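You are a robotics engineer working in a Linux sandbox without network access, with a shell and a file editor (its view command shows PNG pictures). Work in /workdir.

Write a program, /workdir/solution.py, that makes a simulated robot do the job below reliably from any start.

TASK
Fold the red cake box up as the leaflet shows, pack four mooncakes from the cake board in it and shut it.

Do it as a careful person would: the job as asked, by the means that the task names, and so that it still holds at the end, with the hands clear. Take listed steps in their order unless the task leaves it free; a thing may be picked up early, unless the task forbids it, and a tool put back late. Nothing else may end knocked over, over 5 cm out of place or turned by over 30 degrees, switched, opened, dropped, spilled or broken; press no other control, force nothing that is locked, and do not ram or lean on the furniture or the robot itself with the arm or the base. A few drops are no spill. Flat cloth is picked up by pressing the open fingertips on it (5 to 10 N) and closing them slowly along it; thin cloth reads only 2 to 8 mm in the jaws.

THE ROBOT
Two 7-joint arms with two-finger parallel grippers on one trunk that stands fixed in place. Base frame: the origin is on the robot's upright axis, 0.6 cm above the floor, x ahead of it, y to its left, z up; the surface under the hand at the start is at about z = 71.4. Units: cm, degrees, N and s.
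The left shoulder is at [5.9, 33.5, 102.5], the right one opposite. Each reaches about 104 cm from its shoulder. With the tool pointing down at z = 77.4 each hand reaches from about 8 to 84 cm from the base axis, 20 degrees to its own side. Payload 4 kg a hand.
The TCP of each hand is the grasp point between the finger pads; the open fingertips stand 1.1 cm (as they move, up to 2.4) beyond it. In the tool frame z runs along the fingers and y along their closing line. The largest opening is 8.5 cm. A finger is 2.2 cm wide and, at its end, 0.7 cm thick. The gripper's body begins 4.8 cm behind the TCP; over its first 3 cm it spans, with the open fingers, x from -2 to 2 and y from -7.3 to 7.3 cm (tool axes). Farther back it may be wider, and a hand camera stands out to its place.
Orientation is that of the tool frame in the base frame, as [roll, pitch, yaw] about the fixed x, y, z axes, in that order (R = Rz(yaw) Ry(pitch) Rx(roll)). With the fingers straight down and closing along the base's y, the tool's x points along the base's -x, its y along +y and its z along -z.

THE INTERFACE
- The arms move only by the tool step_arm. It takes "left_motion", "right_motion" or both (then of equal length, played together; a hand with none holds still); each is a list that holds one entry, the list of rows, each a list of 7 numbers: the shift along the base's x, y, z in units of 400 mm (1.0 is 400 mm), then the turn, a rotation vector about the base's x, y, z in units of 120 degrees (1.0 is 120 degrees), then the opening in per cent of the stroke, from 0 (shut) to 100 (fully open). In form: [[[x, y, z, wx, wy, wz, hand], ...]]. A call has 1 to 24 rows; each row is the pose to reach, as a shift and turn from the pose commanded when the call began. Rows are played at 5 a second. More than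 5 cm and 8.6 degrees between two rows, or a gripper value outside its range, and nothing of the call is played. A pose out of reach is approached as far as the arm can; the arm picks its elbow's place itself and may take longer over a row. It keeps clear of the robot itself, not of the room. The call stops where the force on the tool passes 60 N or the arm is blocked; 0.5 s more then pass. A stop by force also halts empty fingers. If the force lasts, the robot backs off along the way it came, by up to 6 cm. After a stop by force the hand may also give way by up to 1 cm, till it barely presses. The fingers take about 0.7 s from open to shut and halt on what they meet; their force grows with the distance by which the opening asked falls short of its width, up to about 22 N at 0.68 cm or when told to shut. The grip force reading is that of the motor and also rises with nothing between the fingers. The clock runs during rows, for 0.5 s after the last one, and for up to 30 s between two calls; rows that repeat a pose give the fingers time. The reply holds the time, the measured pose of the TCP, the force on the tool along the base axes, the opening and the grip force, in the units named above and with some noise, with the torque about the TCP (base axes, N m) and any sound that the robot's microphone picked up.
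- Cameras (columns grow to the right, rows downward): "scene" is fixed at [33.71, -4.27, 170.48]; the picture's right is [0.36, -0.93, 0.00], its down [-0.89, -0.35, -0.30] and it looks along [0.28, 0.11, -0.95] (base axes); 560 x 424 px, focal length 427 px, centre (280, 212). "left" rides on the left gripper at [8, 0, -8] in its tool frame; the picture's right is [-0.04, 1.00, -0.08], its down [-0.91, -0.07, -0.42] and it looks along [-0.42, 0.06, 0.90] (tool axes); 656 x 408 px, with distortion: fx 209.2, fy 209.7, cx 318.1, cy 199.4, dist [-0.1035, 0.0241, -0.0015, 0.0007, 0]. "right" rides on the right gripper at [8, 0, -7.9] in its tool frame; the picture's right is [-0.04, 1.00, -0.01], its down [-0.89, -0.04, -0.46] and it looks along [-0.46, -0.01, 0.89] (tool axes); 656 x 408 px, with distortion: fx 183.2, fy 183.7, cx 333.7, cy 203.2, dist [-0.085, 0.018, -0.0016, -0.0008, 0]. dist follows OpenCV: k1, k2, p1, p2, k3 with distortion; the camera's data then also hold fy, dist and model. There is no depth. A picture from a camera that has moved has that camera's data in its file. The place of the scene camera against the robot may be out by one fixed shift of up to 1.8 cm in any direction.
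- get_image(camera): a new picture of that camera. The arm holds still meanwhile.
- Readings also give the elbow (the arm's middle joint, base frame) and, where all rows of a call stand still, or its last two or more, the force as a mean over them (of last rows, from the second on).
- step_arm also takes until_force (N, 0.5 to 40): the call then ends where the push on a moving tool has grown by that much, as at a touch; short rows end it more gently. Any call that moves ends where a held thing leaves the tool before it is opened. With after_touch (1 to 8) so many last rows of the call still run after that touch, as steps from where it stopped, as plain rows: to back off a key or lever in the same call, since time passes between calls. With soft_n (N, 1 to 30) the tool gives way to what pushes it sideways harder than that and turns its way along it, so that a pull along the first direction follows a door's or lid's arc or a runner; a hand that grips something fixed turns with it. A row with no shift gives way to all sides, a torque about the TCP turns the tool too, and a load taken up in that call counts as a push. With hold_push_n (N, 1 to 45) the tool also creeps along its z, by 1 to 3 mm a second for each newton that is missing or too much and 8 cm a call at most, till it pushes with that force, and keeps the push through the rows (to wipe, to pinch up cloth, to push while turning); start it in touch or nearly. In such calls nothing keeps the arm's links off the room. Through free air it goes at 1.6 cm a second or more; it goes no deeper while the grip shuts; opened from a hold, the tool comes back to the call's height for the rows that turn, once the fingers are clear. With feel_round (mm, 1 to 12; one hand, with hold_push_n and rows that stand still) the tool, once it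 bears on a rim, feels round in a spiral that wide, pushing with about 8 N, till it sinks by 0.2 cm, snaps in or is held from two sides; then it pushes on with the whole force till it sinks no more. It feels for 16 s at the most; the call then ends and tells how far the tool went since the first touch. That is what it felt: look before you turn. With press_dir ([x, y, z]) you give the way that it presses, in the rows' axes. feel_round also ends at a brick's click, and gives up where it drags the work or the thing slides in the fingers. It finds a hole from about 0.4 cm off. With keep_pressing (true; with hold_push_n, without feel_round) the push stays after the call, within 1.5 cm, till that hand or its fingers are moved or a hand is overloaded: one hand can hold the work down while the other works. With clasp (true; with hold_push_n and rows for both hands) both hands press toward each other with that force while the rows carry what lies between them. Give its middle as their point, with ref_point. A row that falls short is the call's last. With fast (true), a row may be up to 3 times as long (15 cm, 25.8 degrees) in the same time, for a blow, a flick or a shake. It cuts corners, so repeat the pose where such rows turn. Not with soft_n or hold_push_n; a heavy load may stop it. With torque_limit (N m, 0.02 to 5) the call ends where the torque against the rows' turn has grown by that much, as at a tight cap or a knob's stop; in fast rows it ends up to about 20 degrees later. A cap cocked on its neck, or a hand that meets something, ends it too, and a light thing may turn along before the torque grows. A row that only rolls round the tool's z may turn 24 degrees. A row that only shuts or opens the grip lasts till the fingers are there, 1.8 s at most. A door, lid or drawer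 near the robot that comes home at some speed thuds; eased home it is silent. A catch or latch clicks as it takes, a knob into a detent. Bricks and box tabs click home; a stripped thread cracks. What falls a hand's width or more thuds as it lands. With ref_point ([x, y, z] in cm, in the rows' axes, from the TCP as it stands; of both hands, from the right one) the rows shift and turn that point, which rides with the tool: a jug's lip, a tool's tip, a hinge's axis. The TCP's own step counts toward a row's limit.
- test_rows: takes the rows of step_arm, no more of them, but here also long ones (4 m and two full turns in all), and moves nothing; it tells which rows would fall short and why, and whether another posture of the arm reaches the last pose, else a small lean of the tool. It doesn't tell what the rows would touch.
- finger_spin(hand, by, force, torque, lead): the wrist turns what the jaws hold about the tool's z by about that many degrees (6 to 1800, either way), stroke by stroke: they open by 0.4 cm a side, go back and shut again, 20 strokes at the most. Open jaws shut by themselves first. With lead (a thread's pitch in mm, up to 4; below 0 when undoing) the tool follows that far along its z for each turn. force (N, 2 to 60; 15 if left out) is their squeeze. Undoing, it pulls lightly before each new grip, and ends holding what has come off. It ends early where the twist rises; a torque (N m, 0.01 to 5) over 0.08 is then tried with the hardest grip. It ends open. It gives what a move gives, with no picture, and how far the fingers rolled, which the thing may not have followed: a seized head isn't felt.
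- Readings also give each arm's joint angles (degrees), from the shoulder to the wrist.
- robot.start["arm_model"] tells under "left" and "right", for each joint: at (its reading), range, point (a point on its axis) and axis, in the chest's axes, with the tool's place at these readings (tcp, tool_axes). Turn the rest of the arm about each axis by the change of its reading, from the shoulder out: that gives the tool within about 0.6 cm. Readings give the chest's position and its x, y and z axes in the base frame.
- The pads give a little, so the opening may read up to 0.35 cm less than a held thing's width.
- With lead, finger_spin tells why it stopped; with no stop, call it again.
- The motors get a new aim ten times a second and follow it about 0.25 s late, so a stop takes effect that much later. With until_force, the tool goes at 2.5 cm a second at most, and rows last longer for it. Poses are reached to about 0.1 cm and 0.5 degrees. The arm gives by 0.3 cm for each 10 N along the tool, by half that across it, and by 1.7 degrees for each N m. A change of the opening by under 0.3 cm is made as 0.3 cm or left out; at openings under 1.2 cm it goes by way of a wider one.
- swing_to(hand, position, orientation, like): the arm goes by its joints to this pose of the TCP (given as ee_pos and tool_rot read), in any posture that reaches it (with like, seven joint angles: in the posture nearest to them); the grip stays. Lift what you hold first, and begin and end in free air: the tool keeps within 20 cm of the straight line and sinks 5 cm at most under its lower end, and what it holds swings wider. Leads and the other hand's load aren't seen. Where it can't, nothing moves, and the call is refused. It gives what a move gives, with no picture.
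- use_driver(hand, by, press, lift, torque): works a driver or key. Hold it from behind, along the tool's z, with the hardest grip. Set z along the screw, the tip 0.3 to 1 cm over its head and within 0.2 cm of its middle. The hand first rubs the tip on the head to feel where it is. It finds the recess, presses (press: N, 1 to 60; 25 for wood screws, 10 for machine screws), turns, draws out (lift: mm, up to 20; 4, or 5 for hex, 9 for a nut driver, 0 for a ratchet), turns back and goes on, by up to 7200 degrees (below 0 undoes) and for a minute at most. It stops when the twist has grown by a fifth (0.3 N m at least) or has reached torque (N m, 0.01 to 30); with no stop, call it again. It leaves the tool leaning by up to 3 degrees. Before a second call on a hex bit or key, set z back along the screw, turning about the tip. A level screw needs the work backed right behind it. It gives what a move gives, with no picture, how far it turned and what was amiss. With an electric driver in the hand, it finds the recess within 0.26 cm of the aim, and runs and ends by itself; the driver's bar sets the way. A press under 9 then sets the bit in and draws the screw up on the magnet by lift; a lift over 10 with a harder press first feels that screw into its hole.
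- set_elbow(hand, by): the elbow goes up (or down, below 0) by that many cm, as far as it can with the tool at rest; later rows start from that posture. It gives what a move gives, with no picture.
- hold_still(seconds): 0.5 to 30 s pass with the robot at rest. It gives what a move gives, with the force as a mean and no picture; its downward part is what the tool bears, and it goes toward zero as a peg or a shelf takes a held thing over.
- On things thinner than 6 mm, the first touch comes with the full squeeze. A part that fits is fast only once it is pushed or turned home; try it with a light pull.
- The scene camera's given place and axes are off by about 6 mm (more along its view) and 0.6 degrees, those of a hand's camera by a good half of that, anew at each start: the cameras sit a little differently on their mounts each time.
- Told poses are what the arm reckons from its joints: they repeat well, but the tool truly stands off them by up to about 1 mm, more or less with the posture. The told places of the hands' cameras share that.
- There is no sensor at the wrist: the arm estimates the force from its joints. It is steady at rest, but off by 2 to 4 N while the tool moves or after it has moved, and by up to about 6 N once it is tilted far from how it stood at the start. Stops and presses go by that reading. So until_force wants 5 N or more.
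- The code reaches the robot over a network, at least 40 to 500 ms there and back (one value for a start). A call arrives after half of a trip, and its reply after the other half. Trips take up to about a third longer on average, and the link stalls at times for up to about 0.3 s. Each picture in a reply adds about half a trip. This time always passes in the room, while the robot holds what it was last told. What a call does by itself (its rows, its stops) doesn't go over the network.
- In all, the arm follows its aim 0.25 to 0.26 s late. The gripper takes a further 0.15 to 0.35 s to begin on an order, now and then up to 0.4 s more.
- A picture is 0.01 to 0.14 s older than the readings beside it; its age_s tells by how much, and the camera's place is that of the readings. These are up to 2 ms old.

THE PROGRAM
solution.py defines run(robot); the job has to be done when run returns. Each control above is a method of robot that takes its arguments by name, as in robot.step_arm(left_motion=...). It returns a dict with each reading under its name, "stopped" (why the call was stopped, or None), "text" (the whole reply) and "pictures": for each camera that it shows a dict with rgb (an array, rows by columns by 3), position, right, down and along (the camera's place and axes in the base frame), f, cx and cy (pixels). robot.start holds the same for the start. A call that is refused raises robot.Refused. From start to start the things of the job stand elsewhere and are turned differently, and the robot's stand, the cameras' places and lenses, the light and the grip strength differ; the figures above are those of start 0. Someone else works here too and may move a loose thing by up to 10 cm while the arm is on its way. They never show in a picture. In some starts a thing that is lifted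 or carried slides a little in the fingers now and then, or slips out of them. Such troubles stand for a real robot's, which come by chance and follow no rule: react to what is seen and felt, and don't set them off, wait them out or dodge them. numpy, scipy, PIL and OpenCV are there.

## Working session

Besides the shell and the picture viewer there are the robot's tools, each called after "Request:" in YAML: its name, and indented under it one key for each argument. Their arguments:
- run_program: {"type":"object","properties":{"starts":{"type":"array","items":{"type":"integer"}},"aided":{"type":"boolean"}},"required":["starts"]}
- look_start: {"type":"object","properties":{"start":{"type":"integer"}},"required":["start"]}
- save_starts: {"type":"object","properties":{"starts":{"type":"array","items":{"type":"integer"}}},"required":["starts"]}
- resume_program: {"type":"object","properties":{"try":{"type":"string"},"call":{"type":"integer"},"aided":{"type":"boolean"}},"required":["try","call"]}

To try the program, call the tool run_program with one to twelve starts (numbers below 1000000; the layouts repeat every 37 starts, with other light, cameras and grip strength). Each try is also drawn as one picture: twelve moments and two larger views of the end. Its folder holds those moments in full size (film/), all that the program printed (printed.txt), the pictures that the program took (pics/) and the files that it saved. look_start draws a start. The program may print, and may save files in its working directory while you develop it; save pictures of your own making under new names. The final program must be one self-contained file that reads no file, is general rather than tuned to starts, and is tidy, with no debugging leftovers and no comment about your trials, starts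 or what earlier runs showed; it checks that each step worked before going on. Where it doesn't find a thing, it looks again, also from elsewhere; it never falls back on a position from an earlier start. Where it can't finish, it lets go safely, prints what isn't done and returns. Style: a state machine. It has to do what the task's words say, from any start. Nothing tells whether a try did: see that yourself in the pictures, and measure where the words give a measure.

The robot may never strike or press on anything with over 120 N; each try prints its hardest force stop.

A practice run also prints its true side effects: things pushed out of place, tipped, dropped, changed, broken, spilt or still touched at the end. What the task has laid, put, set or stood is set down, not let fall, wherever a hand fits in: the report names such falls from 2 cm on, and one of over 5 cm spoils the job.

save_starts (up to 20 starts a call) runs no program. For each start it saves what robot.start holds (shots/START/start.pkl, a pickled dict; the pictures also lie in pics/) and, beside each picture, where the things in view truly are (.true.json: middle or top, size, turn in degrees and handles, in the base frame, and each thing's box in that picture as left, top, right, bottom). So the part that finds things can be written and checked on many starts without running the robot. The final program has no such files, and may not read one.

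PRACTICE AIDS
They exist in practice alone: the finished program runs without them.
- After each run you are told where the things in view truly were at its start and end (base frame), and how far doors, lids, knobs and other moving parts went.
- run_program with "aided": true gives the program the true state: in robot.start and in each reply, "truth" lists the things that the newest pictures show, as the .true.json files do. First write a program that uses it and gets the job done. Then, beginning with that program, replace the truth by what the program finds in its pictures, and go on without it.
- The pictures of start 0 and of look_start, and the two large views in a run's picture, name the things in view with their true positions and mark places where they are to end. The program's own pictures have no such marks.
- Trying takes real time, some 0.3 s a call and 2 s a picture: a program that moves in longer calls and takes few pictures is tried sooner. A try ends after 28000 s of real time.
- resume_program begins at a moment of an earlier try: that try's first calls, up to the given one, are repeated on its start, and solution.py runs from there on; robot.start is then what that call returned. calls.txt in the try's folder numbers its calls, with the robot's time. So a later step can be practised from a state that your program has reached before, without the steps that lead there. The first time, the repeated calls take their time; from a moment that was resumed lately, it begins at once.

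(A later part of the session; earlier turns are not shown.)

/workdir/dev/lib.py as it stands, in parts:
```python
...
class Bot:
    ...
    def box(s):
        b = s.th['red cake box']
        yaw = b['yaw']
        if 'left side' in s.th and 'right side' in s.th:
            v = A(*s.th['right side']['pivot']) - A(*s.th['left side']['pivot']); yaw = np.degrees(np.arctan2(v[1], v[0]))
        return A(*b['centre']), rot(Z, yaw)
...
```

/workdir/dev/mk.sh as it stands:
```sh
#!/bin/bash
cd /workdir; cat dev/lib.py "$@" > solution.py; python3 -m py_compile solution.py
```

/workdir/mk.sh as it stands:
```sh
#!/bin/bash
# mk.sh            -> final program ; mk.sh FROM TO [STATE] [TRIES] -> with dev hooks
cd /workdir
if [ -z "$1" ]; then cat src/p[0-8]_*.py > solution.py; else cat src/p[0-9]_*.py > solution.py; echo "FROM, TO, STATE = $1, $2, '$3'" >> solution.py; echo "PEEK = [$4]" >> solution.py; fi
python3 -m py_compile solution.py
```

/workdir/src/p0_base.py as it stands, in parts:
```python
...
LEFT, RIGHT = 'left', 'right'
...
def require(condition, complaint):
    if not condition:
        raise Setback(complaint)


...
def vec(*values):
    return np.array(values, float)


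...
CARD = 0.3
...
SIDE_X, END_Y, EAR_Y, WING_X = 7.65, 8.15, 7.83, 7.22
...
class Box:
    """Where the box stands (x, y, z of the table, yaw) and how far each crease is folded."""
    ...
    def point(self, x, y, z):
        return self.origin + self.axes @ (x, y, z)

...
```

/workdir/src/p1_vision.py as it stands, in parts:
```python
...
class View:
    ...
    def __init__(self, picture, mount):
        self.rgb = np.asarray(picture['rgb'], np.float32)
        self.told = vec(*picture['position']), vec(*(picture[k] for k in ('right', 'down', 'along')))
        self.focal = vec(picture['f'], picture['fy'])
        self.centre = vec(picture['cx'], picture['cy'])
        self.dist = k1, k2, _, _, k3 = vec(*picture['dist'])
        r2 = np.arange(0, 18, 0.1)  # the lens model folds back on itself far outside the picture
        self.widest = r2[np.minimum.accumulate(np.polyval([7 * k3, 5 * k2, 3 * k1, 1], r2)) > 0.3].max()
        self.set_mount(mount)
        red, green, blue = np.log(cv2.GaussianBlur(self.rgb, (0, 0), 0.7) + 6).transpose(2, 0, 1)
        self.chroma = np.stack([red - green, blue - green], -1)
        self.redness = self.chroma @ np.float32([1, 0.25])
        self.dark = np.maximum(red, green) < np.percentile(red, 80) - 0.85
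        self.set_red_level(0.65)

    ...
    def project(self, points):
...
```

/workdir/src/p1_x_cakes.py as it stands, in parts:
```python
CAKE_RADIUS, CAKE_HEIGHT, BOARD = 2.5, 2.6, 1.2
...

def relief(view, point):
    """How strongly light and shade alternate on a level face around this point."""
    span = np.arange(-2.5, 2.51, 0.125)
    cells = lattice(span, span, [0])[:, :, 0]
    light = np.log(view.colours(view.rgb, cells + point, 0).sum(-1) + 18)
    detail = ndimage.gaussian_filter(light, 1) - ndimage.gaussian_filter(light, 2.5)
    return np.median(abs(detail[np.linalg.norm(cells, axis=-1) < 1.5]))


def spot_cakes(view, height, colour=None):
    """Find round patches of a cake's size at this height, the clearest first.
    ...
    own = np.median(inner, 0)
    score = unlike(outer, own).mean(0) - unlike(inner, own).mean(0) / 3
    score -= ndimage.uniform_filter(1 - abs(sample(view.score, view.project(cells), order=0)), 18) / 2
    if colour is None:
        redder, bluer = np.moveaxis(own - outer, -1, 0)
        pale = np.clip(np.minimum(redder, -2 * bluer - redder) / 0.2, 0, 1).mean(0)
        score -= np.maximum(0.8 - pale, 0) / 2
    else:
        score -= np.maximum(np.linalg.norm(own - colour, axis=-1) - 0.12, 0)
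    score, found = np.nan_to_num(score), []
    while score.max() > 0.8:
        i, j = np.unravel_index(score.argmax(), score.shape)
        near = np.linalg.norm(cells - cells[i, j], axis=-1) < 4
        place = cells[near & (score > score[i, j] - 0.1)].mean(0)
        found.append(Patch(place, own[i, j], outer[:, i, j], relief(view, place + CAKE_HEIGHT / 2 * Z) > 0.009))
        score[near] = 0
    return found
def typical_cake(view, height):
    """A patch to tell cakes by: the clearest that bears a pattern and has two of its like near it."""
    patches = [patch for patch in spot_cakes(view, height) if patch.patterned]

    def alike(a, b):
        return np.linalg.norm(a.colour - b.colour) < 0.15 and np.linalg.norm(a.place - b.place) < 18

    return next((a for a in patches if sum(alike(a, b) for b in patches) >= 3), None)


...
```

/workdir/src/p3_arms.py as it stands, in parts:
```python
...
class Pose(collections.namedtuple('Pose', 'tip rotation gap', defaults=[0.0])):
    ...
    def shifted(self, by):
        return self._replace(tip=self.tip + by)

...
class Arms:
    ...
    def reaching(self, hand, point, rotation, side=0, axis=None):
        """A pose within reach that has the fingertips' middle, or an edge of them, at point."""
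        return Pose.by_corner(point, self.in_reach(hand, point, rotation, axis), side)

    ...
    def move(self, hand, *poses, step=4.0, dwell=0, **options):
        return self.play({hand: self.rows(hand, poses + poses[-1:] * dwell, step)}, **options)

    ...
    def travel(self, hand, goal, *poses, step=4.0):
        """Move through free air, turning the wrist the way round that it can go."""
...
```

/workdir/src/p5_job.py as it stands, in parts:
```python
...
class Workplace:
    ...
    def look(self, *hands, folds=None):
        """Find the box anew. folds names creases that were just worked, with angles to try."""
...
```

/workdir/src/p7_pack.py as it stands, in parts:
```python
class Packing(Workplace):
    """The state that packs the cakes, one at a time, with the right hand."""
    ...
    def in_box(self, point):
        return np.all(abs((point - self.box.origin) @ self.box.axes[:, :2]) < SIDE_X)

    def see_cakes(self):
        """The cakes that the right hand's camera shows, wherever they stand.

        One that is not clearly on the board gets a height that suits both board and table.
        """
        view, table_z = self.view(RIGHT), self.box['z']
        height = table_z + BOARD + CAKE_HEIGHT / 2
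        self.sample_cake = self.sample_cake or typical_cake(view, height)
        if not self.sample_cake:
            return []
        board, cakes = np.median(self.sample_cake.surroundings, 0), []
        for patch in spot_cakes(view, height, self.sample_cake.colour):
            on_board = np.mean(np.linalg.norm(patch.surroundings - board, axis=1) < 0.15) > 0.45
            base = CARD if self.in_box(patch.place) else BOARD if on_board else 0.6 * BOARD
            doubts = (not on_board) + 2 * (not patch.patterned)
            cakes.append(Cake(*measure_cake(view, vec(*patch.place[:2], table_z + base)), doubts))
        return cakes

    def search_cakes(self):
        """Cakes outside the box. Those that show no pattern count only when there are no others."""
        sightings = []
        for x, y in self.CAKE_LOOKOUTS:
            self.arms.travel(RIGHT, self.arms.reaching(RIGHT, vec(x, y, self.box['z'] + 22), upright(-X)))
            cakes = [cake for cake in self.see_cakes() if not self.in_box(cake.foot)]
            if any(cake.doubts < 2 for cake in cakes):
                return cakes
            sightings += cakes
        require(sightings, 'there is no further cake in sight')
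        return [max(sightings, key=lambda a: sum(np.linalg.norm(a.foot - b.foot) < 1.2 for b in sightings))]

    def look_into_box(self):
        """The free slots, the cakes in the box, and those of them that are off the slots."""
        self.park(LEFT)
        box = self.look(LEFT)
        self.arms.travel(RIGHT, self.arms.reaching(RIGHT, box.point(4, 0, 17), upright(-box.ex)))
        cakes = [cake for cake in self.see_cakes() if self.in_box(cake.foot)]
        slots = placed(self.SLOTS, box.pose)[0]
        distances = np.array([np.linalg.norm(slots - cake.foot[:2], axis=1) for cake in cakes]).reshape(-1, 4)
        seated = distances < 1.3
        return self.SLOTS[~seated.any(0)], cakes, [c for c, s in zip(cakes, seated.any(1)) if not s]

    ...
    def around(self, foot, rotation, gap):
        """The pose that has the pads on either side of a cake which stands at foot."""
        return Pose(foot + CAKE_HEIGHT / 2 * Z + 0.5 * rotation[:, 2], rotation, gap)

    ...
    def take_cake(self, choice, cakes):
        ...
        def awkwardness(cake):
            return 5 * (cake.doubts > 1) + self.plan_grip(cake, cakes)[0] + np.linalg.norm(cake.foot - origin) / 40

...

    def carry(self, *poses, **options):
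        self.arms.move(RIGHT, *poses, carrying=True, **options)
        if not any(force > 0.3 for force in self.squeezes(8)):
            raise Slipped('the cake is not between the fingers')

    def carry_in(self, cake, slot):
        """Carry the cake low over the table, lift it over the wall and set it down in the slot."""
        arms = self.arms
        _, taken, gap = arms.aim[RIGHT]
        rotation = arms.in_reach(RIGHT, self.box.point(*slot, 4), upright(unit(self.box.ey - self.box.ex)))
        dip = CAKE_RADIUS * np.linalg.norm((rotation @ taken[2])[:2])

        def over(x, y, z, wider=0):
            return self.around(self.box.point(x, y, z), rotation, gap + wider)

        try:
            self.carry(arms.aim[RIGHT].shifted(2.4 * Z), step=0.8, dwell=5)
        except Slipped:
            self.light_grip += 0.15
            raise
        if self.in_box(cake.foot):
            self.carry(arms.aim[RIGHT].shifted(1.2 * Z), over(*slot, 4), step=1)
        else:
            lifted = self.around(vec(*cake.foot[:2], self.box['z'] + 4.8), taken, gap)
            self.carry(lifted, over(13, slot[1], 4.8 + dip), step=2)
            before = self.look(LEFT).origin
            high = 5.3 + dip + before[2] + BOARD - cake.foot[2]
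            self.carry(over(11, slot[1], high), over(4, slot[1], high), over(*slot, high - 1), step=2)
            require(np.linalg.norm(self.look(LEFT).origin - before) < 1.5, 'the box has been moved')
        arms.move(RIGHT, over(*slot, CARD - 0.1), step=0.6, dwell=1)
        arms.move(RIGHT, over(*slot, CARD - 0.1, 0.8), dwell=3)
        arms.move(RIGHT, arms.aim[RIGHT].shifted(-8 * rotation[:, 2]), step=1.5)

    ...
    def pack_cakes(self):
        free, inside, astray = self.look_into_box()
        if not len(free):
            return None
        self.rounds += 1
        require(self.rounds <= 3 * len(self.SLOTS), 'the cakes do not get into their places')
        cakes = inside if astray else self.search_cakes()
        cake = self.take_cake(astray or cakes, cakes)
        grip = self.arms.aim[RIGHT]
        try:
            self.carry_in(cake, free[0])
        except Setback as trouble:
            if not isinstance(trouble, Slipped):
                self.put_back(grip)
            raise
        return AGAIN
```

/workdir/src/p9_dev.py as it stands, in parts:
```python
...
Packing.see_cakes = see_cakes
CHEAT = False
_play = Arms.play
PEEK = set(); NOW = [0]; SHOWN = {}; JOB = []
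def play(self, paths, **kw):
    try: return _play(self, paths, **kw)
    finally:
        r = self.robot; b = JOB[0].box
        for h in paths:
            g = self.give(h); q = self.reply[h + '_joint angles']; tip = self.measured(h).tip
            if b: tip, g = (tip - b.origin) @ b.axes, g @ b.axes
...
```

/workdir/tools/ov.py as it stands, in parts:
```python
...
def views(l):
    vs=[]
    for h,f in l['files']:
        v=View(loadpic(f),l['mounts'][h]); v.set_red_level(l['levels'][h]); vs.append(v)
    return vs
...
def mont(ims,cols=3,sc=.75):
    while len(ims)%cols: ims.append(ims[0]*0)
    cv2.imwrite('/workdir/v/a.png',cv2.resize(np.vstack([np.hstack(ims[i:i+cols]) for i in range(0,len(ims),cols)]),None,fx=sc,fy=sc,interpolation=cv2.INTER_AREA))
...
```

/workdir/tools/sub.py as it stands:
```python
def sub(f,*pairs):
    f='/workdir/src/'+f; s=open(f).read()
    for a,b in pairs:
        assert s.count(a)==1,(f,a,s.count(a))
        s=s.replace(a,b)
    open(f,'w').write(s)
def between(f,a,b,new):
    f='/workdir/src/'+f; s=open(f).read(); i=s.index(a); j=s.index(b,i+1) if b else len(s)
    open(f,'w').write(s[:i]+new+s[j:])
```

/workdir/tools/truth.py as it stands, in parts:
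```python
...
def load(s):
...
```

```bash
cd /workdir && cat > /tmp/e2.py <<'EOF'
exec(open('/workdir/tools/sub.py').read())
sub('p7_pack.py',
("doubts = (not on_board) + 2 * (not patch.patterned)", "doubts = 0.5 * (not on_board) + 5 * (not patch.patterned)"),
("cake.doubts < 2 for", "cake.doubts < 1 for"),
("return 5 * (cake.doubts > 1) + self", "return cake.doubts + self"),
("""    def carry(self, *poses, **options):
        self.arms.move(RIGHT, *poses, carrying=True, **options)
        if not any""", """    def check_hold(self):
        if not any"""))
between('p7_pack.py', '        try:\n            self.carry(arms', '        arms.move(RIGHT, over(*slot, CARD - 0.1), step', '''        if self.in_box(cake.foot):
            arms.move(RIGHT, arms.aim[RIGHT].shifted(1.2 * Z), over(*slot, 4), step=1, carrying=True)
        else:
            lifted = self.around(vec(*cake.foot[:2], self.box['z'] + 4.8), taken, gap)
            arms.move(RIGHT, lifted, over(13, slot[1], 4.8 + dip), step=2, carrying=True)
            before = self.look(LEFT).origin
            high = 5.3 + dip + before[2] + BOARD - cake.foot[2]
            arms.move(RIGHT, over(11, slot[1], high), over(4, slot[1], high), over(*slot, high - 1),
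                      step=2, carrying=True)
            require(np.linalg.norm(self.look(LEFT).origin - before) < 1.5, 'the box has been moved')
        self.check_hold()
''')
sub('p7_pack.py',
("""    def carry_in(self""", """    def try_lift(self):
        \"\"\"Lift the cake a little. If it does not come along, the next grip will be a shade firmer.\"\"\"
        try:
            self.arms.move(RIGHT, self.arms.aim[RIGHT].shifted(2.4 * Z), step=0.8, dwell=5, carrying=True)
            self.check_hold()
        except Slipped:
            self.light_grip += 0.15
            raise

    def carry_in(self"""),
("""            self.carry_in(cake, free[0])
""", """            self.try_lift()
            self.carry_in(cake, free[0])
"""))
EOF
python3 /tmp/e2.py && ./mk.sh 0 20 && cat > /tmp/ty.py <<'EOF'
import sys; sys.argv=['x']; exec(open('/workdir/tools/ov.py').read().split("if __name__")[0])
from multiprocessing import Pool
D=pickle.load(open('/workdir/dev/cakeviews.pkl','rb'))
def f(k):
    l=D[k]; v=views(l)[0]; z=l['fit']['z']; h=z+BOARD+CAKE_HEIGHT/2
    p=typical_cake(v,h); C=np.array([q['centre'] for q in l['cakes']]).reshape(-1,3)
    return l['run'],k,'-' if p is None else 'ok' if len(C) and np.linalg.norm(C[:,:2]-p.place[:2],axis=1).min()<1.5 else 'BAD'
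if __name__=='__main__':
    seen={};K=[]
    for k,l in enumerate(D):
        seen[l['run']]=seen.get(l['run'],0)+1
        if seen[l['run']]<=2: K.append(k)
    with Pool(2) as P: R=P.map(f,K)
    out={}
    for r,k,s in R: out.setdefault(r,[]).append(s)
    print(' | '.join(r[9:]+' '+','.join(s) for r,s in out.items()))
EOF
python3 /tmp/ty.py; grep -n "TRIES" src/p0_base.py
```

```text
8 -,- | 1 -,ok | 31 -,- | 1 -,ok | 16 -,- | 28 -,ok | 31 -,- | 32 -,ok | 36 -,- | 9 -,- | 32 -,ok | 0 -,ok | 10 -,- | 2 -,ok | 25 -,ok | 29 -,- | 3 -,ok | 35 -,ok | 4 -,ok | 7 -,ok | 43 -,ok | 45 -,ok | 5 -,ok | 50 -,ok | 51 ok,ok | 52 -,ok | 54 -,ok | 55 -,ok | 57 -,ok | 58 -,ok | 59 -,ok
```

```bash
cd /workdir && grep -n "TRIES =" src/*.py; cat > /tmp/ty2.py <<'EOF'
import sys; sys.argv=['x']; exec(open('/workdir/tools/ov.py').read().split("if __name__")[0])
D=pickle.load(open('/workdir/dev/cakeviews.pkl','rb')); seen={}; ims=[]
for k,l in enumerate(D):
    seen[l['run']]=seen.get(l['run'],0)+1
    if seen[l['run']]==2 and l['run'][9:] in '8 31 16 36 9 10 29'.split():
        v=views(l)[0]; h=l['fit']['z']+BOARD+CAKE_HEIGHT/2; P=spot_cakes(v,h)
        print(l['run'],np.round(v.eye),len(l['cakes']),[(np.round(p.place[:2]).tolist(),np.round(p.colour.astype(float),2).tolist(),round(float(relief(v,p.place+1.3*Z))*100,1)) for p in P])
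        im=v.rgb[:,:,::-1].astype(np.uint8).copy()
        for p in P: cv2.circle(im,tuple(np.round(v.project(p.place)).astype(int)),3,(0,255,0),-1)
        ims.append(im)
mont(ims,4,.55)
EOF
python3 /tmp/ty2.py
```

```text
src/p5_job.py:4:TRIES = 5
053_start8 [ 38. -23. 104.] 4 [([58.0, -14.0], [0.38, -0.31], 3.7)]
055_start31 [ 54. -18. 103.] 4 [([80.0, -4.0], [0.48, -0.9], 2.1), ([86.0, -6.0], [0.5, -0.93], 2.3)]
058_start16 [ 54. -18. 104.] 4 [([50.0, -12.0], [0.52, -0.77], 4.2), ([49.0, -21.0], [0.56, -0.88], 4.0), ([53.0, 5.0], [1.02, -0.72], 1.9)]
058_start31 [ 54. -19. 104.] 4 [([80.0, -4.0], [0.5, -0.91], 2.6), ([87.0, -6.0], [0.5, -0.89], 2.0)]
058_start36 [ 55. -17. 104.] 4 [([75.0, -11.0], [0.39, -1.06], 2.5), ([81.0, -3.0], [0.39, -1.07], 2.0)]
058_start9 [ 55. -17. 105.] 4 [([52.0, -28.0], [0.55, -0.64], 3.3), ([51.0, -38.0], [0.53, -0.65], 3.3)]
062_start10 [ 54. -18. 105.] 4 [([55.0, -12.0], [0.43, -1.38], 2.6), ([54.0, -22.0], [0.46, -1.69], 2.5), ([48.0, -8.0], [0.4, -1.36], 3.2)]
062_start29 [ 54. -18. 104.] 4 [([50.0, -13.0], [0.53, -0.75], 2.6), ([50.0, -22.0], [0.53, -0.78], 2.3)]
```

View /workdir/v/a.png

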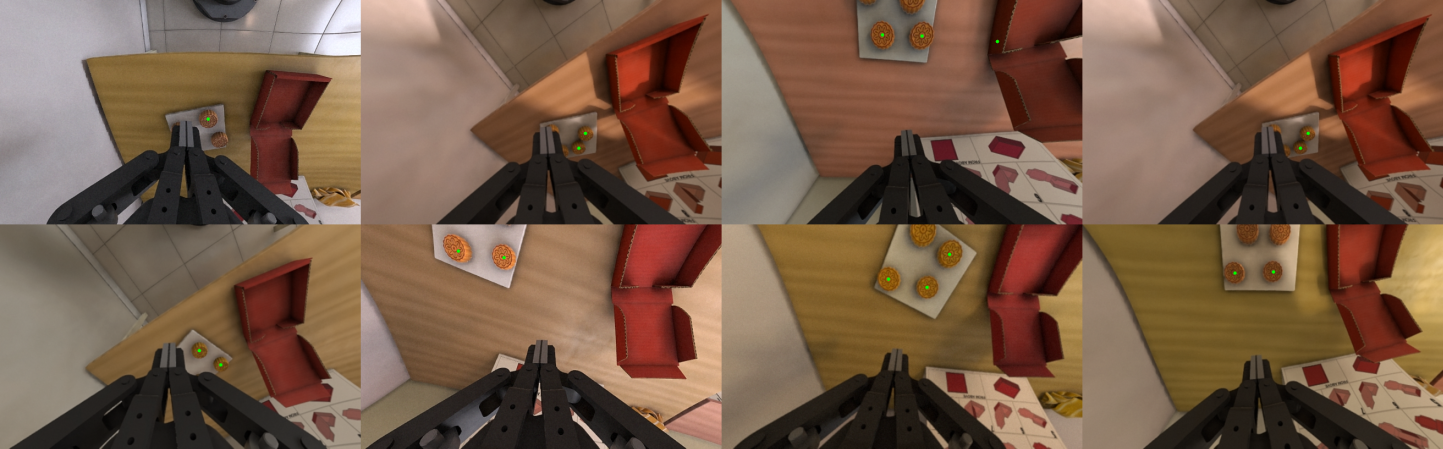

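```bash
cd /workdir && cat /tmp/f2.py | head -20
```

```text
import sys; sys.argv=['x']; exec(open('/workdir/tools/ov.py').read().split("if __name__")[0])
D=pickle.load(open('/workdir/dev/cakeviews.pkl','rb')); R=pickle.load(open('/workdir/dev/cands.pkl','rb'))
col={}
for r in R:
    if r['d']<1.5 and r['s']>.85: col.setdefault(D[r['k']]['run'],[]).append(r['p'][1])
col={k:np.median(v,0) for k,v in col.items()}
for r in R: r['dc']=np.linalg.norm(r['p'][1]-col[D[r['k']]['run']]); r['sc']=r['s']-max(r['dc']-.12,0)
T=[r for r in R if r['d']<2]; F=[r for r in R if r['d']>=2]
if __name__=='__main__':
  print({k[4:]:tuple(np.round(v.astype(float),2).tolist()) for k,v in col.items()})
  print('true',len(T),np.histogram([r['sc'] for r in T],[0,.6,.7,.75,.8,.85,.9,.95,1.01])[0])
  print('false',len(F),np.histogram([r['sc'] for r in F],[0,.6,.7,.75,.8,.85,.9,.95,1.01])[0])
  def tile(r):
    im=cv2.resize(np.clip(r['crop'][:,:,::-1]*1.2,0,255).astype(np.uint8),(96,96)); cv2.putText(im,'%s %.2f'%(D[r['k']]['run'][9:],r['sc']),(1,10),0,.38,(255,255,255)); return im
  def uniq(L):
    seen={};o=[]
    for r in L:
        k=(D[r['k']]['run'],)+tuple(np.round(r['p'][0][:2]/6))
        if k not in seen: seen[k]=1;o.append(r)
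    return o
```

```bash
cd /workdir && cat > /tmp/f4.py <<'EOF'
__name__='x'; exec(open('/tmp/f2.py').read())
span=np.arange(-4,4.01,.125); rr=np.hypot(*np.meshgrid(span,span))
def tex(r):
    L=np.log(r['crop'].sum(-1)+18); b=ndimage.gaussian_filter(L,1)-ndimage.gaussian_filter(L,2.5)
    return np.median(abs(b[rr<1.5]))*100
first={}
for r in R:
    r['t']=tex(r); b=Box(**D[r['k']]['fit']); r['in']=np.all(abs((r['p'][0]-b.origin)@b.axes[:,:2])<SIDE_X)
    if r['d']<1.5 and r['s']>.85: first.setdefault(D[r['k']]['run'],r['p'][1])
for w,tol in (1,.12),(.6,.12),(.4,.12),(.5,.15):
    for r in R: r['sc']=r['s']-max(np.linalg.norm((r['p'][1]-first[D[r['k']]['run']])*(1,w))-tol,0)
    c=lambda L:(sum(r['sc']>.8 for r in L),len(L))
    print(w,tol,'true out',c([r for r in T if not r['in']]),'true in',c([r for r in T if r['in']]),'false patterned',c([r for r in F if r['d']>4 and r['t']>.9 and not r['in']]),'false plain',c([r for r in F if r['d']>4 and r['t']<=.9 and not r['in']]),'false in',c([r for r in F if r['in']]))
    print('   in-box scores',np.round(sorted(r['sc'] for r in T if r['in'] and np.linalg.norm((r['eye']-r['p'][0])[:2])<14)[:8],2))
print('true plain',[(D[r['k']]['run'],round(r['t'],2),r['in']) for r in T if r['t']<.9 and r['sc']>.8][:12])
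EOF
python3 /tmp/f4.py 2>&1 | sed 's/np.int64//g; s/np.float32//g; s/np.//g'
```

```text
1 0.12 true out ((710), 778) true in ((554), 608) false patterned ((0), 5143) false plain ((5), 1595) false in ((6), 1160)
   in-box scores [0.78 0.86 0.87 0.91 0.91 0.91 0.91 0.92]
0.6 0.12 true out ((715), 778) true in ((580), 608) false patterned ((0), 5143) false plain ((5), 1595) false in ((10), 1160)
   in-box scores [0.8  0.87 0.91 0.91 0.92 0.92 0.93 0.93]
0.4 0.12 true out ((716), 778) true in ((585), 608) false patterned ((0), 5143) false plain ((12), 1595) false in ((10), 1160)
   in-box scores [0.8  0.87 0.91 0.91 0.92 0.92 0.93 0.93]
0.5 0.15 true out ((716), 778) true in ((587), 608) false patterned ((0), 5143) false plain ((11), 1595) false in ((10), 1160)
   in-box scores [0.8  0.87 0.91 0.91 0.92 0.92 0.93 0.93]
true plain [('071_start51', (0.49), False_), ('071_start51', (0.51), False_), ('071_start51', (0.56), True_), ('071_start51', (0.74), True_), ('071_start51', (0.55), True_), ('071_start51', (0.63), True_), ('071_start51', (0.57), True_), ('071_start51', (0.7), True_), ('071_start51', (0.62), True_)]
```

```bash
cd /workdir && cat >> /tmp/f4.py <<'EOF'
for r in F:
    if r['in'] and r['sc']>.74: print('FI',D[r['k']]['run'],'%.2f d%.1f t%.1f horiz %.0f'%(r['sc'],r['d'],r['t'],np.linalg.norm((r['eye']-r['p'][0])[:2])))
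EOF
python3 /tmp/f4.py | grep FI | head -30
cat > /tmp/e3.py <<'EOF'
exec(open('/workdir/tools/sub.py').read())
sub('p1_x_cakes.py',
("def relief(", '''def colour_gap(a, b):
    """How unlike two cake colours are; their blue is faint, and counts for less."""
    return np.linalg.norm((a - b) * (1, 0.6), axis=-1)


def relief('''),
("np.maximum(np.linalg.norm(own - colour, axis=-1) - 0.12, 0)", "np.maximum(colour_gap(own, colour) - 0.12, 0)"),
("has two of its like near it", "has its like near it"),
("return np.linalg.norm(a.colour - b.colour) < 0.15 and np.linalg.norm(a.place - b.place) < 18", "return a is not b and colour_gap(a.colour, b.colour) < 0.15 and np.linalg.norm(a.place - b.place) < 18"),
("sum(alike(a, b) for b in patches) >= 3", "any(alike(a, b) for b in patches)"))
EOF
python3 /tmp/e3.py && ./mk.sh 0 20 && python3 /tmp/ty.py
```

```text
FI 055_start1 0.82 d2.2 t7.0 horiz 34
FI 055_start31 0.95 d2.2 t3.3 horiz 42
FI 055_start31 0.97 d2.0 t3.6 horiz 42
FI 055_start31 0.94 d2.2 t3.4 horiz 42
FI 058_start1 0.81 d2.5 t5.6 horiz 34
FI 058_start1 0.75 d2.7 t9.0 horiz 42
FI 058_start31 0.96 d2.3 t3.5 horiz 35
FI 058_start36 0.92 d2.1 t6.1 horiz 44
FI 058_start36 0.90 d2.1 t6.1 horiz 45
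FI 062_start29 0.75 d2.1 t2.9 horiz 37
FI 062_start35 0.93 d2.1 t7.0 horiz 39
FI 062_start35 0.89 d2.7 t5.9 horiz 43
FI 062_start7 0.74 d2.1 t4.6 horiz 28
8 ok,- | 1 ok,ok | 31 -,ok | 1 ok,ok | 16 -,ok | 28 -,ok | 31 -,ok | 32 -,ok | 36 -,ok | 9 -,ok | 32 -,ok | 0 -,ok | 10 -,ok | 2 ok,ok | 25 -,ok | 29 -,ok | 3 ok,ok | 35 ok,ok | 4 -,ok | 7 -,ok | 43 -,ok | 45 -,ok | 5 ok,ok | 50 ok,ok | 51 ok,ok | 52 ok,ok | 54 -,ok | 55 -,ok | 57 ok,ok | 58 -,ok | 59 -,ok
```

```bash
cd /workdir && cat > /tmp/e4.py <<'EOF'
exec(open('/workdir/tools/sub.py').read())
sub('p7_pack.py',
("""        box = self.look(LEFT)
        self.arms.travel(RIGHT, self.arms.reaching(RIGHT, box.point(4, 0, 17)""", """        box = self.look(LEFT)
        if not self.sample_cake:
            return self.SLOTS, [], []
        self.arms.travel(RIGHT, self.arms.reaching(RIGHT, box.point(4, 0, 17)"""))
sub('p9_dev.py',
("CHEAT = False\n", """CHEAT = False
_sq = Packing.squeezes
def squeezes(self, count):
    print('   sq%d' % count, end=' ')
    try:
        for f in _sq(self, count): print(f, end=' '); yield f
    finally: print()
Packing.squeezes = squeezes
"""))
EOF
python3 /tmp/e4.py && ./mk.sh 0 20; cat tools/sum.sh
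```

```text
#!/bin/bash
# sum.sh NNN : setbacks and the last looks of each try of a run
for d in /workdir/runs/$1_*; do r=$(basename $d); echo "## $r"; /workdir/tools/log.sh $r > /tmp/l.txt
grep -E "Setback|Not done|Error|thud" /tmp/l.txt | cut -c1-120 | uniq -c | sed 's/^ *//'; grep " cakes " /tmp/l.txt | grep IN | tail -1 | sed 's/^ *\(\[[0-9]*\] cakes ...\).*IN/\1/'; grep "look lr" /tmp/l.txt | tail -1; done
```

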